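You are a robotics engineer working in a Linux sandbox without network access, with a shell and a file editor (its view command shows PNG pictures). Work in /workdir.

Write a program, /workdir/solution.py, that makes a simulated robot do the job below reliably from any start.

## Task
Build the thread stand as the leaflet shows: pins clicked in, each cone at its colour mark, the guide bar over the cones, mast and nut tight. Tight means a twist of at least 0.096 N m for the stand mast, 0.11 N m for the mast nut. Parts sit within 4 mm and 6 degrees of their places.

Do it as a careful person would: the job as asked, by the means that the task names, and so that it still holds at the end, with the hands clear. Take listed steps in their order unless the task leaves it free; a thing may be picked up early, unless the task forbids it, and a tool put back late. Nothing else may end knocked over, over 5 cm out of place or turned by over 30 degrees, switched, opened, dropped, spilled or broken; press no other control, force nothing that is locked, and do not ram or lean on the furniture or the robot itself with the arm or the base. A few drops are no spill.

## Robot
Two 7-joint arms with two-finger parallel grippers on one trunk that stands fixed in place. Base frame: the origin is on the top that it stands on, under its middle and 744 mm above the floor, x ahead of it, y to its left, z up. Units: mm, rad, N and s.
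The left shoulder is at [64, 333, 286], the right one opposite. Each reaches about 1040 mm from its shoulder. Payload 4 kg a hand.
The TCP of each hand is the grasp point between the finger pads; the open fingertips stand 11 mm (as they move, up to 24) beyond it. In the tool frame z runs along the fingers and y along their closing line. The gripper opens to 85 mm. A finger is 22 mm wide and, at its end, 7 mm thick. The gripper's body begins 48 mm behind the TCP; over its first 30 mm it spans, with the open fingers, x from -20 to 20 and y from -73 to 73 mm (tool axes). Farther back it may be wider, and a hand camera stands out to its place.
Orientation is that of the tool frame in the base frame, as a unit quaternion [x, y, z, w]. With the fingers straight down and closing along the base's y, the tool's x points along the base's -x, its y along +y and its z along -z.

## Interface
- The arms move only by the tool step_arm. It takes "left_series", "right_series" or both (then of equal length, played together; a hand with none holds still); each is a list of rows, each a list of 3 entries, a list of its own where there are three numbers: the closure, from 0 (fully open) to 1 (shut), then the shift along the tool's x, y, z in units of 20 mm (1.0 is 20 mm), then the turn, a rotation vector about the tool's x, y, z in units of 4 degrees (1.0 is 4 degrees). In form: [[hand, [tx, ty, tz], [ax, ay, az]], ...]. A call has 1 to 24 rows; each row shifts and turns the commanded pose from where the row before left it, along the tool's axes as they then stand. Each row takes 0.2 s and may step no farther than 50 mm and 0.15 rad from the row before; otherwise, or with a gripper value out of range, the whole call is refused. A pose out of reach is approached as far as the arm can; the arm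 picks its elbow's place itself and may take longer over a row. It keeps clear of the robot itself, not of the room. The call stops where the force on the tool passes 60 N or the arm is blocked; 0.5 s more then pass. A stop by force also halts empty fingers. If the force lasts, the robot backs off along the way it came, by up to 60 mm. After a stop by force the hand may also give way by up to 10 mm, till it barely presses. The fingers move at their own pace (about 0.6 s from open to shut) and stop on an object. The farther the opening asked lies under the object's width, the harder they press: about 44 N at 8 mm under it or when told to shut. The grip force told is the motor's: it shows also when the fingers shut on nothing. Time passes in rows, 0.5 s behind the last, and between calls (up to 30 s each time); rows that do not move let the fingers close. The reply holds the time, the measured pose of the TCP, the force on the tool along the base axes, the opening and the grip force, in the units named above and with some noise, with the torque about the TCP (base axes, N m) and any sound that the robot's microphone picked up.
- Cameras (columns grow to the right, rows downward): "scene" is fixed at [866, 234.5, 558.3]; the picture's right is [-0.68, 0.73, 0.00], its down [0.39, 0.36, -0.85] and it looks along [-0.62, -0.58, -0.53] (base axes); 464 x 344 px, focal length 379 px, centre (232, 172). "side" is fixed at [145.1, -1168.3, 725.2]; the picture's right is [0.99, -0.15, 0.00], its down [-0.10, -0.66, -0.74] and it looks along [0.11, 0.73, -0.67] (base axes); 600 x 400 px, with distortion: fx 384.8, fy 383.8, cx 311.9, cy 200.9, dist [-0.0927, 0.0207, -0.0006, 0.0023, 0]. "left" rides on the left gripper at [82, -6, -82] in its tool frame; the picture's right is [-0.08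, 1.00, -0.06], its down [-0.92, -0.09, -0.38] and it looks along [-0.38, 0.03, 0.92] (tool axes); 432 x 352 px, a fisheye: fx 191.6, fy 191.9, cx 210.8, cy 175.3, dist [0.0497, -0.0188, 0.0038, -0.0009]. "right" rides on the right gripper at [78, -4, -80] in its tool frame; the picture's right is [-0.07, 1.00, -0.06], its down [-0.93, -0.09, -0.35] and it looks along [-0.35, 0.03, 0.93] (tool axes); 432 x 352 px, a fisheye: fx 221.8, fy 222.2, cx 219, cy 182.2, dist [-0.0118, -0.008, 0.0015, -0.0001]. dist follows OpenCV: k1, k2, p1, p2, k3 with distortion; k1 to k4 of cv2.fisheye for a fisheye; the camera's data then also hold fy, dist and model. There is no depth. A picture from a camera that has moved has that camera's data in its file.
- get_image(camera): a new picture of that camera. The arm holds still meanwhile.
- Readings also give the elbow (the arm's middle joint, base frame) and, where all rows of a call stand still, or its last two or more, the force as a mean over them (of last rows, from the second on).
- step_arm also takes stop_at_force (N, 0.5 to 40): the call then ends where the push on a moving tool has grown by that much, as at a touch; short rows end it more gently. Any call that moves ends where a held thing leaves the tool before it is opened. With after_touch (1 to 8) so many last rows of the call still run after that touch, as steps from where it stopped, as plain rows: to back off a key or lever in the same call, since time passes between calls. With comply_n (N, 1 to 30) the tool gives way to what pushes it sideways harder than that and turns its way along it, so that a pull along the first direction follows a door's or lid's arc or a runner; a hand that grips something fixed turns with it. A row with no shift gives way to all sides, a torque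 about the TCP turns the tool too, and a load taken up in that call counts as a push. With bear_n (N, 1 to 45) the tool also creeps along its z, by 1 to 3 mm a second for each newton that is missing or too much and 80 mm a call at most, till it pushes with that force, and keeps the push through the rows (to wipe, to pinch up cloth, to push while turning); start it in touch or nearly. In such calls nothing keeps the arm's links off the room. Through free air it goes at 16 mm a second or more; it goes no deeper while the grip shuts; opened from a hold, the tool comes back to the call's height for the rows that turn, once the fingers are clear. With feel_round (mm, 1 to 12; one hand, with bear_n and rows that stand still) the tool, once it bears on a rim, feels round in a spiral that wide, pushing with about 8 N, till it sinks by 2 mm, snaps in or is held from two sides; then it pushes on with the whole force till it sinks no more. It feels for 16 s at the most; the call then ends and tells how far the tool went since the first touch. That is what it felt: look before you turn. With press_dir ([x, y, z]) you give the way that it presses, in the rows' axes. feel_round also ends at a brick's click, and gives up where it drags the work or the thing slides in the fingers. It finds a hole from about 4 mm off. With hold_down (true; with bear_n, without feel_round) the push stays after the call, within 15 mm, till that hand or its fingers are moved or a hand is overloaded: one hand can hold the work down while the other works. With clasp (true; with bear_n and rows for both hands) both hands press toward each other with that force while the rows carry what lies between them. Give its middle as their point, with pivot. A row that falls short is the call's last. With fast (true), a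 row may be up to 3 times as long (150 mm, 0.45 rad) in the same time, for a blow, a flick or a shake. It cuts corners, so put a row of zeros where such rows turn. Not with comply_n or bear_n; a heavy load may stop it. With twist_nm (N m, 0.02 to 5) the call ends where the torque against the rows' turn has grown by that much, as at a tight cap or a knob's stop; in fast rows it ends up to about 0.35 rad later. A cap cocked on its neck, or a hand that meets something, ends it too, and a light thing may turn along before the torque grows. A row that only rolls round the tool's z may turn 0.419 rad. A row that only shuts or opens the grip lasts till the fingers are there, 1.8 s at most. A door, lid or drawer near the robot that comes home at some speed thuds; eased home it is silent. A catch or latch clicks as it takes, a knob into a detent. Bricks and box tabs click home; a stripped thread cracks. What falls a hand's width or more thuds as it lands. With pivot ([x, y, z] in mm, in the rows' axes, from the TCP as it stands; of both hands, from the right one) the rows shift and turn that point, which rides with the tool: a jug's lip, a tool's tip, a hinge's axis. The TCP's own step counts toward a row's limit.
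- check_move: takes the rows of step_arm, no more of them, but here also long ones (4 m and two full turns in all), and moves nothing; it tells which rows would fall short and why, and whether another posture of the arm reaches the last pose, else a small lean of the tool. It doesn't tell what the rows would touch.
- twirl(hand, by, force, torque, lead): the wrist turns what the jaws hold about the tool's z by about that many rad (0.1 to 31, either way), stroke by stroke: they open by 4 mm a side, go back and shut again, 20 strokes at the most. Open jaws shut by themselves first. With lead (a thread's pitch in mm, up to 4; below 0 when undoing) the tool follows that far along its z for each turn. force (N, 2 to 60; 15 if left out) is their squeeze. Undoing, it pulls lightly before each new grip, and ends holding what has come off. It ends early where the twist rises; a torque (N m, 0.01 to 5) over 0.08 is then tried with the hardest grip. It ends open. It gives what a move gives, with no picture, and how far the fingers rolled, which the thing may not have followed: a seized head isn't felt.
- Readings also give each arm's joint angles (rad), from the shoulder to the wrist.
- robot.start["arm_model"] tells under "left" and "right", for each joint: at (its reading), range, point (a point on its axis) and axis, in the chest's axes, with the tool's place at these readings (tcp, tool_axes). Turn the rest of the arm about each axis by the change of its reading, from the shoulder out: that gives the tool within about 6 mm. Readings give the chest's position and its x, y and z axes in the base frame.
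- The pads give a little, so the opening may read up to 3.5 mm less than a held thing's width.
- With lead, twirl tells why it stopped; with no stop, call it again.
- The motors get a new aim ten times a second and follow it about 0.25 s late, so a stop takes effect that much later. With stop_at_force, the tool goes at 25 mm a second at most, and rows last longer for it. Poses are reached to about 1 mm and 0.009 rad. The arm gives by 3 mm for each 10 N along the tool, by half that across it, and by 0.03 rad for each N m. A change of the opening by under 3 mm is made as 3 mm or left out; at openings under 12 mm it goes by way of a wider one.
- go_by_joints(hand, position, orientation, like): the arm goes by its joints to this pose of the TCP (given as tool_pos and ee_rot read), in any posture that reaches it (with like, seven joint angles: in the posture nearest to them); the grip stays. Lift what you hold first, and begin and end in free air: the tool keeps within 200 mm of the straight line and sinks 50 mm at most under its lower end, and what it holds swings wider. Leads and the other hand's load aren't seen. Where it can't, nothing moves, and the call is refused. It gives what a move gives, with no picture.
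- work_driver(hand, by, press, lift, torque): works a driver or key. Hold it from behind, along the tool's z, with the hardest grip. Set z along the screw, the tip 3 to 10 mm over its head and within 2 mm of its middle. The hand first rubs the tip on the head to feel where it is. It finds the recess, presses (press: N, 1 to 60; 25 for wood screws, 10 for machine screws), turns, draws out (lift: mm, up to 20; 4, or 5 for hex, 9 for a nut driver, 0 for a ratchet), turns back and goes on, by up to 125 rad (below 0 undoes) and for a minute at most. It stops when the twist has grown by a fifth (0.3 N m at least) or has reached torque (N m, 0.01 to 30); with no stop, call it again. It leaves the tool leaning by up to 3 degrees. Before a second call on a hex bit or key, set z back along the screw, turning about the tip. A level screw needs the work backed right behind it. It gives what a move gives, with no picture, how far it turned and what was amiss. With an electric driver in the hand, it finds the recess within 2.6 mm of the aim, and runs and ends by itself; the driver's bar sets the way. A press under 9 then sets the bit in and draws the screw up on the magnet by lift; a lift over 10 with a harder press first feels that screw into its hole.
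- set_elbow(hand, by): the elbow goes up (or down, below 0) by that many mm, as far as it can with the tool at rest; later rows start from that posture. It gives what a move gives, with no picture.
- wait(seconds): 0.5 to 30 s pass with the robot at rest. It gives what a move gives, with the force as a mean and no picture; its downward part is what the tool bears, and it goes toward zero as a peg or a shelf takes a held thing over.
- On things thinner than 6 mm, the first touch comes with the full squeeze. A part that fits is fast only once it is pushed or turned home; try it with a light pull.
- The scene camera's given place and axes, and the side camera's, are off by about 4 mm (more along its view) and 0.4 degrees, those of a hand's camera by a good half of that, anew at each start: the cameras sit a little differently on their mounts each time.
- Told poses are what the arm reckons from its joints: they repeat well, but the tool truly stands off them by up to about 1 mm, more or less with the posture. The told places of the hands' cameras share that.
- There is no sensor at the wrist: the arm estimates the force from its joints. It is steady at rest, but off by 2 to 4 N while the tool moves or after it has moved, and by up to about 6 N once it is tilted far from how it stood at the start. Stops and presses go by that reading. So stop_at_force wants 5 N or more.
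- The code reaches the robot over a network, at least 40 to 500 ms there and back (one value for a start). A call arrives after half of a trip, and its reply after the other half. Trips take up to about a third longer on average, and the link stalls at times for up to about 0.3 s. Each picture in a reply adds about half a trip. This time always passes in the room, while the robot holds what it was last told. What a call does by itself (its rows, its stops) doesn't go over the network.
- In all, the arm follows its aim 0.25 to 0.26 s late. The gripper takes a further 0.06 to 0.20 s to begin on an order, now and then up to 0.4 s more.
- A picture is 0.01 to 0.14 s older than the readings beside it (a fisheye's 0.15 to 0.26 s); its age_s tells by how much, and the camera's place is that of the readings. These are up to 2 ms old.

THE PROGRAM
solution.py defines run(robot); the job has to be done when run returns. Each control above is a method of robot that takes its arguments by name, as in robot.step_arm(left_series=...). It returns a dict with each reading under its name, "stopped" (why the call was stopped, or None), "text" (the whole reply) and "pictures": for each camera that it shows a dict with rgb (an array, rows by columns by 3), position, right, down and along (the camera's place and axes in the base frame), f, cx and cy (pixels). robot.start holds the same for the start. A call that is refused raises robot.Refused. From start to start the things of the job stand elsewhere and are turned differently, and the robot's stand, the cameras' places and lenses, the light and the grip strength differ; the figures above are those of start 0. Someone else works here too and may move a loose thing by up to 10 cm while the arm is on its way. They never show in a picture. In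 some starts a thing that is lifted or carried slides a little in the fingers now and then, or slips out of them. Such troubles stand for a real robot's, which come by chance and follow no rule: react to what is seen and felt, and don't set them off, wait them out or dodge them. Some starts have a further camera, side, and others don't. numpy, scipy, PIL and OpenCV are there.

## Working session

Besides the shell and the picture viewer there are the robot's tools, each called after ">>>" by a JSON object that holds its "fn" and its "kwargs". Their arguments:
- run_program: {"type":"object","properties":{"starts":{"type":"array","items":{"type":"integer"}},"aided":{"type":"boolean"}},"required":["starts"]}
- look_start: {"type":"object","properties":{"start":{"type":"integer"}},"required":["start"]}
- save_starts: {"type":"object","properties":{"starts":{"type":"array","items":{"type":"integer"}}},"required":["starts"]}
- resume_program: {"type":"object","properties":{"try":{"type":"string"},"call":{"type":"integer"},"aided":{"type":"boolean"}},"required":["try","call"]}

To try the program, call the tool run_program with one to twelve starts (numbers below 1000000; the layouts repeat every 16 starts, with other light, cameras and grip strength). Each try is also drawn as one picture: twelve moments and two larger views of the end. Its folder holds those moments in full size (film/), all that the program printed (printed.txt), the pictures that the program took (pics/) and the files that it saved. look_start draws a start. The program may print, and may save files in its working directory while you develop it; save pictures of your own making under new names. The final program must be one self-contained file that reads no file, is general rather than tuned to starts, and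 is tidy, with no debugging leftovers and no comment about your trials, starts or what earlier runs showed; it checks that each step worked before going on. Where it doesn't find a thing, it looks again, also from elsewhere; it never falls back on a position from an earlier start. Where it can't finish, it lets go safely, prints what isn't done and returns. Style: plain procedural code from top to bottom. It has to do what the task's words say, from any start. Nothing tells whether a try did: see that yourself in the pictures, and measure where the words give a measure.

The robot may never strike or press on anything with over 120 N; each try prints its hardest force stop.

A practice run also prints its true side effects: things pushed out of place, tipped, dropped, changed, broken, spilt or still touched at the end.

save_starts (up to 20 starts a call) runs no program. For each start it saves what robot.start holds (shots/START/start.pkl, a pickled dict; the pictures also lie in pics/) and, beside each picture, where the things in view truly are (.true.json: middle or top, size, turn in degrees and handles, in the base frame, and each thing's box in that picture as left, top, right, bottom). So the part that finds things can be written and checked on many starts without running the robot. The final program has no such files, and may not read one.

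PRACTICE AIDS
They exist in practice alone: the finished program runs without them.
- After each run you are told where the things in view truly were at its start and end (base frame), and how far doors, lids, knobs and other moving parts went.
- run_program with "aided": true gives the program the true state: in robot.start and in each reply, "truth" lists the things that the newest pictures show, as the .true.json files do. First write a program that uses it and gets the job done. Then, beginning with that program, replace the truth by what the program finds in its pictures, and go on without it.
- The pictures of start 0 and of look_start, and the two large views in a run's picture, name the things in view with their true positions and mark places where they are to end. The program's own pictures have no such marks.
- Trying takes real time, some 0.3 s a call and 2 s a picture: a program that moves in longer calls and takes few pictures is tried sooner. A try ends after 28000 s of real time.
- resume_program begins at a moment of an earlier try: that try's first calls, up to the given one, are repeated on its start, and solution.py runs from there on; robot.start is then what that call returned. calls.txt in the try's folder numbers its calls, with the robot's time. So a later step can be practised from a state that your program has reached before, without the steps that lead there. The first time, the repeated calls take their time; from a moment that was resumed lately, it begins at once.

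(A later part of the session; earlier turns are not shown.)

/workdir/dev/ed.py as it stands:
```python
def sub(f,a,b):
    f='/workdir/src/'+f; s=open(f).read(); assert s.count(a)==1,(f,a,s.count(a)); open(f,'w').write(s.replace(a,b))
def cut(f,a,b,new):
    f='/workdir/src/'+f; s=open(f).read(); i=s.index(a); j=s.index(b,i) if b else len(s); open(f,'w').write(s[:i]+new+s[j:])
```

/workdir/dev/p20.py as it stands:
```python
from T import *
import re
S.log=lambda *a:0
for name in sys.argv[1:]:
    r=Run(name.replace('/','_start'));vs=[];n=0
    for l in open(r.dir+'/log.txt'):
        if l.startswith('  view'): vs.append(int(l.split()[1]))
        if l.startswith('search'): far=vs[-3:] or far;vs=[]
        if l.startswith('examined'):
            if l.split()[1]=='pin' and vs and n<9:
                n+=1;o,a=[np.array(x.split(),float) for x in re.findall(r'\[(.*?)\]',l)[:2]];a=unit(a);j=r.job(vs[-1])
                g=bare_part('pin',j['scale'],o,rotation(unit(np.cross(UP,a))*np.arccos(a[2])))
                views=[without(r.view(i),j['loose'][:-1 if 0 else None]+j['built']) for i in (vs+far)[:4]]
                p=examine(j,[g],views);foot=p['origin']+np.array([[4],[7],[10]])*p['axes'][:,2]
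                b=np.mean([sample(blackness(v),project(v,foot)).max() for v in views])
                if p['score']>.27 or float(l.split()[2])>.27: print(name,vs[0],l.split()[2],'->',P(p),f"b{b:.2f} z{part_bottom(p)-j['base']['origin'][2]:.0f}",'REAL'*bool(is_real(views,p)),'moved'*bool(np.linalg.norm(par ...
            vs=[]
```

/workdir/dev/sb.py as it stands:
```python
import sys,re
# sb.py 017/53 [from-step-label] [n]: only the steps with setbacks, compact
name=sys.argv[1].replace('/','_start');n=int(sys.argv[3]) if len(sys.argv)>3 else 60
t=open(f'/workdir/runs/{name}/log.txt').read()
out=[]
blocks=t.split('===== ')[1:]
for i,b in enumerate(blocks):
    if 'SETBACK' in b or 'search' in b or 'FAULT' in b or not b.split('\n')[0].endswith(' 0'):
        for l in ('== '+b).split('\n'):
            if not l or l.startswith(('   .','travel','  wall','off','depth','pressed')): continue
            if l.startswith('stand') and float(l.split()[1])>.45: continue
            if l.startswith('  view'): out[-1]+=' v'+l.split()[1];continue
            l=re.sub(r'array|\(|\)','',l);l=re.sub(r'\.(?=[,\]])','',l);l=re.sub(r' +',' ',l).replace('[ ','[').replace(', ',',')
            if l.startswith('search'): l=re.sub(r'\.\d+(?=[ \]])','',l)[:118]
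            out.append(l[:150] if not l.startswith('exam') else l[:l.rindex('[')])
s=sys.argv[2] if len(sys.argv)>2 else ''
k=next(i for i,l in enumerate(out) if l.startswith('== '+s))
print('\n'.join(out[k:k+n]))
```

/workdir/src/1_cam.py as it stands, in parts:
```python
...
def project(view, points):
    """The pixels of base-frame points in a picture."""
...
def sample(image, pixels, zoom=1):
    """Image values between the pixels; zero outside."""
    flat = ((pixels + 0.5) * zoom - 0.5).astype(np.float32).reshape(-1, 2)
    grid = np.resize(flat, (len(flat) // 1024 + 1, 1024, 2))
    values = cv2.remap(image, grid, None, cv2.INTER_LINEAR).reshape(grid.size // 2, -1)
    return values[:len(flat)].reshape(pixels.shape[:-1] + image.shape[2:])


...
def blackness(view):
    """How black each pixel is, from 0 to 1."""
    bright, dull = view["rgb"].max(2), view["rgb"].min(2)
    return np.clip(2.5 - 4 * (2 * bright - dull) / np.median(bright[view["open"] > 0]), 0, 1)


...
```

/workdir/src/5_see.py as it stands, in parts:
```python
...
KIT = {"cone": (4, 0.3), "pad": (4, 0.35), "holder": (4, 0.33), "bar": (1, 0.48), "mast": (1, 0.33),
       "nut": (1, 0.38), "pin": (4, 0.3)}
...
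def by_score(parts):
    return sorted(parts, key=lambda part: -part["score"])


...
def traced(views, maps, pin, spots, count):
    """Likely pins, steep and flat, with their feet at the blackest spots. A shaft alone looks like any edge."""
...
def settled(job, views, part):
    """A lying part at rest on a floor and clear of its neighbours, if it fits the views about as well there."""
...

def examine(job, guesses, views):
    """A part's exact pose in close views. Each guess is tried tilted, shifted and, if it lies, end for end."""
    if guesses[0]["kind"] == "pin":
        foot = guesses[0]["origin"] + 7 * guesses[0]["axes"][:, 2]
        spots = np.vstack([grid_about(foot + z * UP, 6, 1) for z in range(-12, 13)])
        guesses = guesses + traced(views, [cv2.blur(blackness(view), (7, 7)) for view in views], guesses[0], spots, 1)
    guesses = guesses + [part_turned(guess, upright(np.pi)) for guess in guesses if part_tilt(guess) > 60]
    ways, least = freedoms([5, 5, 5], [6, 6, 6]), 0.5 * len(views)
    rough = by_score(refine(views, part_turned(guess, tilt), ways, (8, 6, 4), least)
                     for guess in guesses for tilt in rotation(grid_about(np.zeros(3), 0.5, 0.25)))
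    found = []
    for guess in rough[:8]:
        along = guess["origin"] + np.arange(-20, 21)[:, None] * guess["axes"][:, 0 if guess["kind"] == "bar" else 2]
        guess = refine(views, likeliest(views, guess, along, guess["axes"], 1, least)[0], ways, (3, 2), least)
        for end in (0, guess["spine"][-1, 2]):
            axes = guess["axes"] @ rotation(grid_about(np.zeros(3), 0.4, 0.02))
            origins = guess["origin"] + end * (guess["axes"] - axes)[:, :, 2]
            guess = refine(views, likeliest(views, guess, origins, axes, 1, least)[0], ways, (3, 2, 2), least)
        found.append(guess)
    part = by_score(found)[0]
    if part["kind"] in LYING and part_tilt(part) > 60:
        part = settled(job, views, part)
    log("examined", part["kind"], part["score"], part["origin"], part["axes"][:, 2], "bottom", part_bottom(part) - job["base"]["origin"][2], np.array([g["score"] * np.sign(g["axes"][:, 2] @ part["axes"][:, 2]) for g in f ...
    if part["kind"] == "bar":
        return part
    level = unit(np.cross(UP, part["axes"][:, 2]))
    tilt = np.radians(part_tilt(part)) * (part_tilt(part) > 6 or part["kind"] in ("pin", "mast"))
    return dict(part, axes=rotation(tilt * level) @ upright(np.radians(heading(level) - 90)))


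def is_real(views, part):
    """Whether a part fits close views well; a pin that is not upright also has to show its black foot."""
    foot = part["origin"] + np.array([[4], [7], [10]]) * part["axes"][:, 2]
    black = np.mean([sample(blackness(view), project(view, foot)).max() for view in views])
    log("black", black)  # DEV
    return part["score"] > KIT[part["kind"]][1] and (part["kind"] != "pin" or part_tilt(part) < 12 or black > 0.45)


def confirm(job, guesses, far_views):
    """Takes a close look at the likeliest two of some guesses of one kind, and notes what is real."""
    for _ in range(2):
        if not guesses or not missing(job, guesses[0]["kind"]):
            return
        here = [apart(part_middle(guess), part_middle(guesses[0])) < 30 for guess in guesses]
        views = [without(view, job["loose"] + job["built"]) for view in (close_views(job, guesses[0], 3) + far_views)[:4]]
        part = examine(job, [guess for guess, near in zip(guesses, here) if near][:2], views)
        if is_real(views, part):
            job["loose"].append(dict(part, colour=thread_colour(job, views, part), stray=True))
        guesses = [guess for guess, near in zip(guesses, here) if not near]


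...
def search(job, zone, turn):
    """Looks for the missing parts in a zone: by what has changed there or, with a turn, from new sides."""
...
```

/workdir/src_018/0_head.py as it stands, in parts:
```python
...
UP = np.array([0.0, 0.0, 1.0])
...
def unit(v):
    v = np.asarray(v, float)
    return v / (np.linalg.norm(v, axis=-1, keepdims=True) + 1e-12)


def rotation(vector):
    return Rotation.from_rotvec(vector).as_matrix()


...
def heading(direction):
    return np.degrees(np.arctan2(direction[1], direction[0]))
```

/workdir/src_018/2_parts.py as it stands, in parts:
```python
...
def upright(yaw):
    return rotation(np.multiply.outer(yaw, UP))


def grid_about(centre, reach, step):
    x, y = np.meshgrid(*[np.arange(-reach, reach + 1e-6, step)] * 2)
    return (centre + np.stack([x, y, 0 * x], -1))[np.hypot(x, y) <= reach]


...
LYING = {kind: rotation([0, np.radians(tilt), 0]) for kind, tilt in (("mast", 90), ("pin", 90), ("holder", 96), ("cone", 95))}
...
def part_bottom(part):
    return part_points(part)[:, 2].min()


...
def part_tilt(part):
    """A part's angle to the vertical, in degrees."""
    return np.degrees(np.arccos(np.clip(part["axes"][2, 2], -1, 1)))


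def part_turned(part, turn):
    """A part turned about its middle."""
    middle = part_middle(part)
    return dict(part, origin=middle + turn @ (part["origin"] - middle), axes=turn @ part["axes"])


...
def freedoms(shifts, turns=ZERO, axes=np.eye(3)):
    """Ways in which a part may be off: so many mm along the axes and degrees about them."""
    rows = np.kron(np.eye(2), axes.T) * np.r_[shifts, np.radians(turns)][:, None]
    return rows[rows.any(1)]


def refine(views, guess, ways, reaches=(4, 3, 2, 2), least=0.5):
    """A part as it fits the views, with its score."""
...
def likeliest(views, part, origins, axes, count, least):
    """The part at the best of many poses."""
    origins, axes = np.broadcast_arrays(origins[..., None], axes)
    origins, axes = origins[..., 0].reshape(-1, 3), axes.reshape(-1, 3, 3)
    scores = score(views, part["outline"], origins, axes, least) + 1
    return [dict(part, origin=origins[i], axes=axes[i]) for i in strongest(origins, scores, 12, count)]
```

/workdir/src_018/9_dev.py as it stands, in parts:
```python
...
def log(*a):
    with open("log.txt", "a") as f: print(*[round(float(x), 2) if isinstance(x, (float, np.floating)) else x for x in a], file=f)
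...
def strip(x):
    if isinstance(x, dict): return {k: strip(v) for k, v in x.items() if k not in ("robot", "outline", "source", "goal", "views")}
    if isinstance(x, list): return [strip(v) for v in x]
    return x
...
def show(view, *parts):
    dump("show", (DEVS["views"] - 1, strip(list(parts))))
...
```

```bash
cd /workdir/dev && python - <<'E'
from ed import *
sub('5_see.py','''    if guesses[0]["kind"] == "pin":
        foot''','''    if any(guess["kind"] == "pin" and part_tilt(guess) > 8 for guess in guesses):
        foot''')
E
sed -i "s/j=r.job(vs\[-1\])/j=r.job(vs[-1]);[z.setdefault('posts',[]) for z in j['zones']]/; s/n<9/n<12/" p20.py
(python p20.py 017/48 017/49 017/51 017/52 017/54 > o1.txt 2>&1 & python p20.py 017/53 017/55 017/57 017/58 017/59 > o2.txt 2>&1; wait); cat o1.txt o2.txt | grep -v "^ \|Trace" | awk '{ $3="";print}' | cut -c5-90;  python R.py 4 1.1 018/71:59-61:raw 018/61:74:raw
```

```text
48 25  -> 0.33 [ 208. -329. 17.] [ 0.23 -0.24 0.94] b0.07 z-4
48 32  -> 0.47 [ 195. -389. 19.] [-0.03 0.03 1. ] b0.00 z-0 REAL moved
48 39  -> 0.53 [ 194. -388. 17.] [-0.03 0.02 1. ] b0.00 z-2 REAL
48 50  -> 0.35 [ 202. -334. 6.] [ 0.25 -0.24 0.94] b0.29 z-14
48 56  -> 0.33 [ 92. -605. 4.] [-0. 0.01 1. ] b0.00 z-14 REAL
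48 59  -> 0.35 [ 109. -543. 19.] [ 0.98 -0.18 -0.03] b0.09 z-7
48 65  -> 0.28 [ 171. -506. 18.] [ 0.06 -0.67 0.74] b0.27 z-5 moved
48 77  -> 0.38 [ 191. -213. 16.] [ 0.98 -0.19 0. ] b0.00 z-8
48 87  -> 0.32 [ 84. -666. 5.] [0. 0.01 1. ] b0.00 z-14 REAL
48 90  -> 0.31 [ 111. -539. -5.] [ 0.98 -0.18 0.07] b0.20 z-29 moved
51 25  -> 0.30 [ 186. -189. 3.] [ 0.99 -0.1 0.01] b0.03 z-19 moved
51 52  -> 0.38 [ 111. -283. -0.] [ 0. -1. 0.] b0.53 z-22 REAL
51 57  -> 0.39 [ 99. -683. 19.] [0.12 0.99 0.01] b0.75 z-2 REAL
51 63  -> 0.30 [ 81. -665. 18.] [0.09 0.03 1. ] b0.47 z2 moved
51 66  -> 0.41 [ 100. -665. 7.] [ 0.06 -0.13 0.99] b0.69 z-10 REAL moved
51 72  -> 0.36 [ 98. -688. 18.] [0.13 0.99 0.02] b0.85 z-3 REAL moved
51 75  -> 0.29 [ 237. -249. 13.] [ 0.16 -0.54 0.83] b0.19 z-5
51 82  -> 0.30 [ 234. -246. 2.] [ 0.19 -0.28 0.94] b0.36 z-16
51 89  -> 0.27 [ 147. -526. 14.] [ 0.98 -0.21 0.01] b0.00 z-7
51 92  -> 0.36 [ 233. -248. 1.] [ 0.28 -0.16 0.95] b0.39 z-17
52 31  -> 0.32 [191. 357. 20.] [-0.34 -0.37 -0.87] b0.14 z-78 moved
52 34  -> 0.28 [179. 428. 19.] [ 0.1 -0.26 0.96] b0.01 z-3
52 43  -> 0.34 [ 167. -123. 7.] [ 0.14 -0.09 0.99] b0.00 z-14 REAL
53 39  -> 0.39 [ 99. -644. 6.] [-0.11 0.99 0. ] b0.81 z-14 REAL
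53 50  -> 0.38 [ 45. -568. 0.] [-0.01 -0. 1. ] b0.25 z-14 REAL
53 66  -> 0.39 [ 99. -644. 6.] [-0.11 0.99 0. ] b0.69 z-14 REAL
53 72  -> 0.36 [ 99. -644. 6.] [-0.11 0.99 0. ] b0.77 z-14 REAL
53 78  -> 0.36 [ 99. -644. 6.] [-0.11 0.99 0. ] b0.81 z-14 REAL
53 84  -> 0.37 [ 99. -644. 6.] [-0.12 0.99 0. ] b0.79 z-14 REAL
53 90  -> 0.37 [ 99. -644. 6.] [-0.12 0.99 0. ] b0.74 z-14 REAL
53 96  -> 0.36 [ 99. -644. 6.] [-0.12 0.99 0. ] b0.80 z-14 REAL
53 102  -> 0.36 [ 99. -644. 6.] [-0.12 0.99 0. ] b0.81 z-14 REAL
53 108  -> 0.34 [ 99. -644. 6.] [-0.12 0.99 0. ] b0.82 z-14 REAL
59 26  -> 0.27 [ 213. -441. 18.] [ 0.14 -0.35 0.93] b0.10 z-3
59 29  -> 0.35 [ 109. -796. 6.] [-0. 0.01 1. ] b0.00 z-14 REAL
59 40  -> 0.32 [ 111. -735. 5.] [-0.01 0.01 1. ] b0.00 z-14 REAL
59 54  -> 0.31 [ 208. -579. 3.] [ 1. -0.03 0. ] b0.04 z-22
59 64  -> 0.37 [ 185. -561. 3.] [ 0.99 -0.11 0. ] b0.89 z-22 REAL moved
59 70  -> 0.28 [ 165. -560. 17.] [ 1. -0.08 0.02] b0.10 z-8
59 73  -> 0.33 [ 291. -582. 5.] [-1. 0.04 0.01] b0.00 z-20
59 79  -> 0.38 [ 185. -560. 3.] [ 0.99 -0.11 0. ] b0.86 z-22 REAL moved
59 85  -> 0.34 [ 286. -581. 5.] [-1. 0.03 0.01] b0.06 z-20 moved
59 91  -> 0.32 [ 233. -579. 6.] [ 1. -0.04 0.01] b0.22 z-19
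59 98  -> 0.34 [ 186. -557. 5.] [ 0.99 -0.12 0.01] b0.69 z-19 REAL
59 104  -> 0.31 [ 152. -559. 20.] [ 0.98 -0.03 -0.2 ] b0.00 z-21
```

View /workdir/dev/a.png

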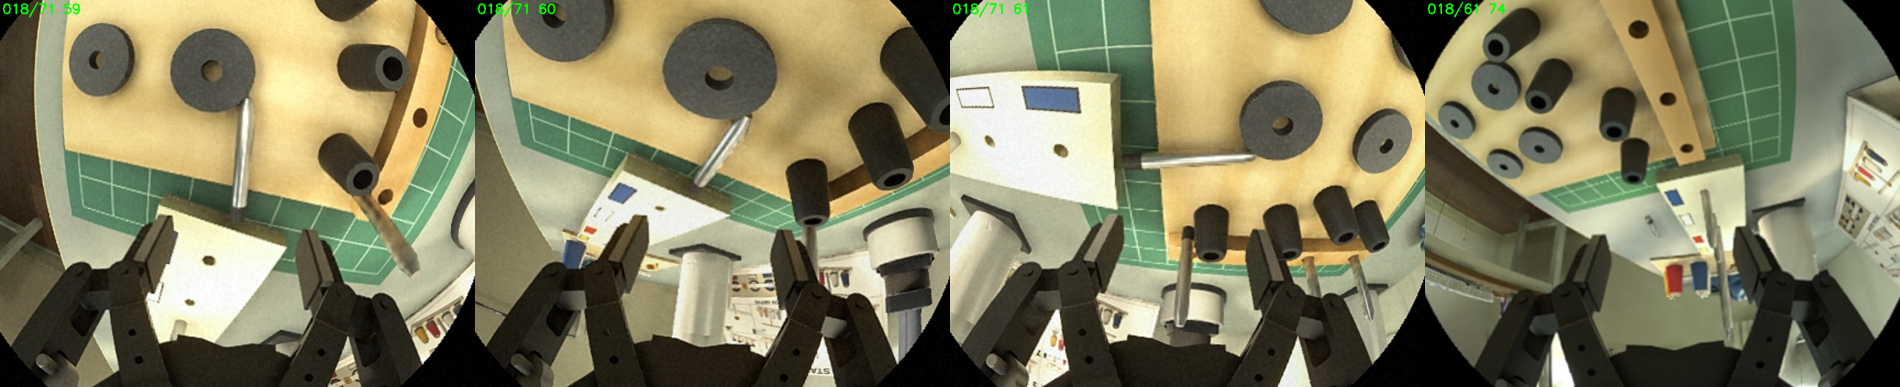

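```bash
cd /workdir/dev && python - <<'E'
from ed import *
cut('5_see.py','def examine(','def confirm(','''def black_foot(views, part):
    """How black the foot of a pin is, from 0 to 1. Only a pin that is not upright has to show that."""
    if part["kind"] != "pin" or part_tilt(part) < 12:
        return 0.6
    foot = part["origin"] + np.array([[4], [7], [10]]) * part["axes"][:, 2]
    return np.mean([sample(blackness(view), project(view, foot)).max() for view in views])


def polish(views, part):
    """A part as it fits the views best, once it has been slid along its length and swivelled about each end."""
    ways, least = freedoms([5, 5, 5], [6, 6, 6]), 0.5 * len(views)
    along = part["origin"] + np.arange(-20, 21)[:, None] * part["axes"][:, 0 if part["kind"] == "bar" else 2]
    part = refine(views, likeliest(views, part, along, part["axes"], 1, least)[0], ways, (3, 2), least)
    for end in (0, part["spine"][-1, 2]):
        axes = part["axes"] @ rotation(grid_about(np.zeros(3), 0.4, 0.02))
        origins = part["origin"] + end * (part["axes"] - axes)[:, :, 2]
        part = refine(views, likeliest(views, part, origins, axes, 1, least)[0], ways, (3, 2, 2), least)
    return part


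def examine(job, guesses, views):
    """A part's exact pose in close views. Each guess is tried tilted and, if it lies, end for end."""
    def both_ways(parts):
        return parts + [part_turned(part, upright(np.pi)) for part in parts if part_tilt(part) > 60]

    if any(guess["kind"] == "pin" and part_tilt(guess) > 8 for guess in guesses):
        foot = guesses[0]["origin"] + 7 * guesses[0]["axes"][:, 2]
        spots = np.vstack([grid_about(foot + z * UP, 6, 1) for z in range(-12, 13)])
        guesses = guesses + traced(views, [cv2.blur(blackness(view), (7, 7)) for view in views], guesses[0], spots, 1)
    rough = by_score(refine(views, part_turned(guess, tilt), freedoms([5, 5, 5], [6, 6, 6]), (8, 6, 4), 0.5 * len(views))
                     for guess in both_ways(guesses) for tilt in rotation(grid_about(np.zeros(3), 0.5, 0.25)))
    best = by_score(polish(views, guess) for guess in rough[:8])[0]
    part = max((polish(views, guess) for guess in both_ways([best])),
               key=lambda guess: guess["score"] + 0.3 * black_foot(views, guess))
    if part["kind"] in LYING and part_tilt(part) > 60:
        part = settled(job, views, part)
    log("examined", part["kind"], part["score"], part["origin"], part["axes"][:, 2], "bottom", part_bottom(part) - job["base"]["origin"][2], "black", black_foot(views, part), []); show(views[-1], part)  # DEV
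    if part["kind"] == "bar":
        return part
    level = unit(np.cross(UP, part["axes"][:, 2]))
    tilt = np.radians(part_tilt(part)) * (part_tilt(part) > 6 or part["kind"] in ("pin", "mast"))
    return dict(part, axes=rotation(tilt * level) @ upright(np.radians(heading(level) - 90)))


''')
sub('5_see.py','        if is_real(views, part):','        if part["score"] > KIT[part["kind"]][1] and black_foot(views, part) > 0.3 + 0.2 * part["axes"][2, 2]:')
E
sed -i "s/bool(is_real(views,p))/bool(p['score']>.3 and black_foot(views,p)>.3+.2*p['axes'][2,2])/; s/n<12/n<5/" p20.py
(python p20.py 018/60 018/61 018/63  > o1.txt 2>&1 & python p20.py 018/71 018/68 > o2.txt 2>&1; wait); cat o1.txt o2.txt | cut -c5-; cd ..; python dev/sb.py 018/64 "holder 128.0 0" 22 | cut -c1-130;  python dev/sb.py 018/65 "holder -128.0 0" 9 | cut -c1-130
```

```text
60 40 0.38 -> 0.38 [211. 273.  23.] [-0.88  0.48  0.  ] b0.70 z0 REAL 
61 29 0.58 -> 0.58 [ 196. -485.   16.] [ 0. -0.  1.] b0.29 z0 REAL 
61 49 0.41 -> 0.41 [ 269. -692.    8.] [0.4  0.92 0.  ] b0.71 z-13 REAL 
61 60 0.4 -> 0.36 [ 190. -612.    2.] [ 0. -0.  1.] b0.02 z-13 REAL 
61 71 0.25 -> 0.46 [ 287. -450.   -1.] [0.21 0.98 0.  ] b0.44 z-22 REAL moved
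63 30 0.56 -> 0.56 [ 153. -458.   20.] [ 0.87 -0.49  0.  ] b0.75 z0 REAL 
71 59 0.39 -> 0.40 [299.  35.   0.] [-0.37  0.93  0.08] b0.46 z-18 REAL 
68 26 0.48 -> 0.48 [226.  36.   7.] [0. 0. 1.] b0.09 z-13 REAL 
68 37 0.44 -> 0.37 [ 167. -124.    7.] [-0.    0.01  1.  ] b0.00 z-14 REAL 
68 48 0.26 -> 0.37 [ 78. -22.   3.] [0.86 0.27 0.44] b0.90 z-22 REAL moved
68 51 0.29 -> 0.36 [ 78. -22.   3.] [0.86 0.27 0.43] b0.70 z-22 REAL moved
== holder 128.0 0
plan holder 10.84 lean -16.0 tilt 0.0 True [23.74 120.41 8.63] v109
hover holder 0.62 [0.49 -0.24 0. ]
gap 27.2 26.85 33.3
FAULT 12,'carry' 0.44,190
SETBACK the holder is not in the fingers
== holder 128.0 1 v110 v111 v112
search holder [255 -389 5] 0 [0.23,[99,-583,21],95,0.23,[252,-357,21],94,0.22,[94,-586,11],95,0.19,[123,-659,35],97,0. v113 v114 v
examined holder 0.24 [102.15 -584.8 24.38] [-0.23 -0.87 -0.43] bottom -22.05 
black 0.0 v116 v117 v118
examined holder 0.28 [253.09 -319.21 6.92] [-0.18 -0.97 0.16] bottom -27.12 
black 0.0 v119 v120 v121
tray 0.73 [341.66 -54.23 -13.42] False
search holder [290 -61 5] 0 [0.19,[272,-248,21],96,0.16,[270,-251,13],96,0.14,[275,-240,34],96,0.14,[266,-264,-3],2,0. v122 v123 v
examined holder 0.26 [263.92 -248.13 2.14] [-0.15 -0.96 0.23] bottom -31.67 
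black 0.0 v125 v126 v127
examined holder 0.37 [215.07 -246.12 22.98] [0.92 -0.18 -0.34] bottom -20.27 
black 0.23
SETBACK no grip suits the holder
== holder 128.0 2 v128 v129 v130
search holder [255 -389 5] 0 [0.24,[94,-585,11],95,0.22,[102,-575,22],98,0.21,[98,-582,21],94,0.2,[107,-572,34],95,0.1 v131 v132 v
examined holder 0.17 [95.12 -580.98 12.23] [-0.06 -0.99 -0.1 ] bottom -22.05 
== holder -128.0 0
plan holder 4.17 lean 0.0 tilt 0.0 True [-8.81 -125.17 16.66] v162
hover holder 0.67 [0.1 -0.22 0. ]
gap 27.2 27.45 28.0 v163
held 0.47 [0.03 0.04 -0. ] free 0.5 [-0.2 0.05 0.23] [-0. -0.32 0. ]
FAULT 11,'hover' 1 v164
placed 0.35 [-0.27 -0.1 -0.94] [0. 0. 0] high 0.35 -0.94
== holder 128.0 0
SETBACK no holder for this seat is in sight
```

```bash
cd /workdir/dev && cat > p21.py <<'E'
import glob,re,numpy as np
rows=[]
for f in sorted(glob.glob('/workdir/runs/01[678]_*/log.txt')):
    L=open(f).read().split('\n')
    for n,l in enumerate(L):
        m=re.match(r'SETBACK the (\w+) is not (in the fingers|on its seat)',l)
        if not m or m[1] in('bar',): continue
        k=max(i for i in range(n) if L[i].startswith('====='));B=L[k:n]
        fl=[x for x in B if x.startswith('FAULT')]
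        if m[1]=='pad' and not fl: continue
        T=[re.match(r'   \. (\S+) . \[(.*?)\] F .* g (\S+) (\S+) q',x) for x in B];T=[(np.array(t[2].split(','),float),float(t[4])) for t in T if t]
        h=[i for i,t in enumerate(T) if t[1]>8]
        if not h or h[-1]+1>=len(T): continue
        a,b=T[h[-1]][0],T[h[-1]+1][0]
        out='?'
        for x in L[n:]:
            if x.startswith('plan'): break
            if x.startswith('examined '+m[1]) and float(x.split()[2])>.375:
                o,ax=[np.array(y.split(),float) for y in re.findall(r'\[(.*?)\]',x)[:2]];out=f"{'up' if ax[2]>.9 else 'LIE'} {np.hypot(*(o-b)[:2]):.0f}";break
        rows.append((m[1],(fl[0].split()[-1].strip(')') if 'carry' in fl[0] else 'hov') if fl else 'NAT',f"{f.split('start')[1][:2]} z{a[2]:.0f}-{b[2]:.0f} d{np.hypot(*(a-b)[:2]):.0f} {out}"))
for k in ('mast','pin','pad','holder','cone','nut'): print(k+':',' | '.join(f'v{v} {t}' for kk,v,t in sorted(rows,key=lambda r:r[1].zfill(3)) if kk==k))
E
python p21.py
```

```text
mast: v49 53 z242-241 d42 up 21 | v67 71 z226-227 d54 up 36 | v137 60 z241-242 d95 LIE 40
pin: v0 53 z313-313 d0 up 4 | v0 56 z159-159 d0 ? | v96 56 z266-266 d80 up 40 | v120 61 z190-190 d0 up 40 | v124 59 z156-156 d0 ? | v126 56 z166-171 d104 LIE 39 | v184 53 z152-156 d149 LIE 90 | vNAT 37 z253-255 d67 ? | vNAT 63 z89-89 d0 LIE 20 | vhov 60 z126-126 d0 LIE 5
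pad: v0 52 z79-79 d0 up 0 | v0 57 z232-231 d0 up 0 | v0 64 z79-79 d1 up 1 | v0 65 z76-75 d0 up 2 | v78 52 z232-230 d66 up 8 | v94 67 z92-118 d73 up 23 | v106 64 z110-133 d84 up 16 | v121 57 z113-136 d77 up 46 | v137 65 z120-146 d76 up 49 | v154 67 z106-143 d114 up 30 | v185 55 z72-127 d140 up 37
holder: v0 67 z277-276 d0 up 181 | v0 67 z96-96 d1 LIE 28 | v50 67 z121-131 d42 LIE 31 | v108 63 z115-127 d92 LIE 91 | v109 64 z156-168 d91 LIE 166 | v132 65 z132-158 d105 LIE 59 | v135 52 z163-167 d88 LIE 103 | v139 66 z122-140 d112 LIE 108 | v146 54 z117-133 d119 LIE 79 | v157 65 z280-282 d68 ? | v158 69 z157-162 d129 up 47 | v182 64 z140-168 d143 up 76 | v184 64 z279-279 d94 LIE 152 | v190 64 z141-157 d154 ? | vNAT 62 z47-78 d1 up 14 | vNAT 65 z28-57 d0 LIE 90
cone: v0 62 z140-140 d0 up 2 | v0 66 z237-237 d0 LIE 46 | v0 66 z138-138 d0 up 0 | v0 69 z198-198 d0 up 3 | v0 69 z197-196 d0 LIE 36 | v0 69 z137-137 d0 up 1 | v48 66 z156-175 d35 LIE 19 | v70 67 z198-202 d45 LIE 193 | v79 49 z215-215 d67 LIE 55 | v82 63 z160-183 d66 LIE 38 | v89 66 z301-303 d73 LIE 7 | v128 54 z247-233 d89 LIE 88 | v157 63 z242-241 d113 LIE 73 | v189 70 z162-199 d108 LIE 67 | v194 54 z304-306 d112 LIE 40 | v196 62 z217-216 d86 LIE 33 | vNAT 34 z116-221 d1 ? | vNAT 34 z137-158 d103 ? | vNAT 62 z118-219 d1 up 3 | vNAT 63 z137-135 d135 LIE 9 | vNAT 63 z84-115 d0 up 0 | vNAT 63 z115-136 d1 up 1
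nut: v61 70 z207-225 d48 ? | vNAT 34 z26-58 d1 ? | vNAT 34 z26-59 d1 ?
```

```bash
cd /workdir/dev && python - <<'E'
from ed import *
sub('5_see.py','''    return np.mean([sample(blackness(view), project(view, foot)).max() for view in views])''','''    black, seen = np.sum([sample(np.dstack([blackness(view) * view["open"], view["open"]]), project(view, foot)).max(0)
                          for view in views], 0)
    return black / max(seen, 1.5)''')
E
cat > shifts.py <<'E'
import glob,re,sys,numpy as np
for f in sorted(glob.glob(f'/workdir/runs/{sys.argv[1]}_*/log.txt')):
    for l in open(f):
        if l.startswith('====='): h=l[6:].strip()
        if l.startswith('stand'):
            d=np.array(re.search(r'\[(.*?)\]',l)[1].split(),float)
            if np.hypot(*d[:2])>1.5 or float(l.split()[1])<.4: print(f.split('/')[-2],h,l.strip())
E
python shifts.py 018; python p20.py 018/71 018/68 | cut -c5-; cd ..; python dev/sb.py 018/66 "cone 128.0 0" 30 | grep -v "^black\|^tray" | cut -c1-125; grep -c "^drag " runs/018_*/log.txt | grep -v ":0"
```

```text
018_start60 pin -52.0 1 stand 0.73 [ 1.68 -4.28  0.  ] 0.02
018_start66 holder 52.0 0 stand 0.78 [-0.51 -1.43  0.  ] 0.08
018_start66 holder -128.0 0 stand 0.77 [0.51 1.55 0.  ] -0.03
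018_start66 cone -52.0 1 stand 0.75 [0.94 1.28 0.  ] -0.11
018_start66 cone 52.0 1 stand 0.74 [-1.06 -1.16  0.  ] 0.01
018_start66 cone 128.0 3 stand 0.73 [-0.66 -1.54  0.  ] 0.0
018_start66 bar 0.0 2 stand 0.49 [0.01 1.9  0.  ] 0.03
018_start69 pin 128.0 0 stand 0.78 [1.49 0.23 0.  ] 0.01
018_start69 pad 128.0 0 stand 0.79 [ 1.75 -0.35  0.  ] 0.04
018_start70 bar 0.0 0 stand 0.86 [0.46 1.44 0.  ] -0.21
71 59 0.39 -> 0.28 [257. 136.  -3.] [ 0.39 -0.92  0.  ] b0.44 z-22  moved
68 26 0.48 -> 0.48 [226.  36.   7.] [0. 0. 1.] b0.09 z-13 REAL 
68 37 0.44 -> 0.37 [ 167. -124.    7.] [-0.    0.01  1.  ] b0.00 z-14 REAL 
68 48 0.26 -> 0.37 [ 78. -22.   3.] [0.86 0.27 0.44] b0.90 z-22 REAL moved
68 51 0.29 -> 0.36 [ 78. -22.   3.] [0.86 0.27 0.43] b0.70 z-22 REAL moved
== cone 128.0 0
plan cone 4.81 lean -16.0 tilt 0.0 True [11.36 123. 8.69] v116
hover cone 0.7 [0.34 -0.06 0. ]
gap 41.2 41.5 26.1
FAULT 16,'carry' 0.2,48
SETBACK the cone is not in the fingers
== cone 128.0 1 v117 v118 v119
search cone [246 -52 2] 0 [0.39,[169,-284,18],95,0.33,[231,-167,40],95,0.31,[117,-278,23],92,0.31,[228,-162,30],92,0.3 v120 v
examined cone 0.37 [161.89 -283.19 -3.91] [-0.02 -0.92 0.4 ] bottom -43.17 
SETBACK no grip suits the cone
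== cone 128.0 2 v123 v124 v125
search cone [244 -384 2] 0 [0.32,[105,-572,26],98,0.31,[102,-571,19],95,0.29,[229,-164,26],95,0.29,[227,-159,19],94,0. v126 v
examined cone 0.25 [94.45 -663.07 -1.09] [0.09 0.94 0.34] bottom -40.93 
examined cone 0.6 [227.2 -169.85 16.36] [0.09 -0.9 0.44] bottom -22.43 
plan cone 59.16 lean nan tilt 64.14 False [88.84 -113.81 0.64] v132
hover cone 0.6 [0.08 -0.87 0. ]
gap 46.1 48.25 24.1
== cone 128.0 3 v133 v134 v135
search cone [244 -384 2] 0 [0.62,[277,-490,20],94,0.62,[277,-490,20],94,0.61,[277,-489,24],97,0.58,[277,-488,32],103,0 v136 v
examined cone 0.64 [278.49 -489.57 19.85] [0.61 0.79 -0.09] bottom -22.2 
plan cone 18.11 lean -48.0 tilt 95.0 True [11.36 123. 8.69] v139
hover cone 0.76 [0.04 0.55 0. ]
gap 47.2 48.25 25.8 v140
held 0.78 [-0.52 0.37 -0. ] free 0.7 [0.97 0.22 2.05] [0. -1.41 0. ] v141
placed 0.64 [-0.15 0.57 0.58] [0. 0. 0] high 0.64 0.58
```

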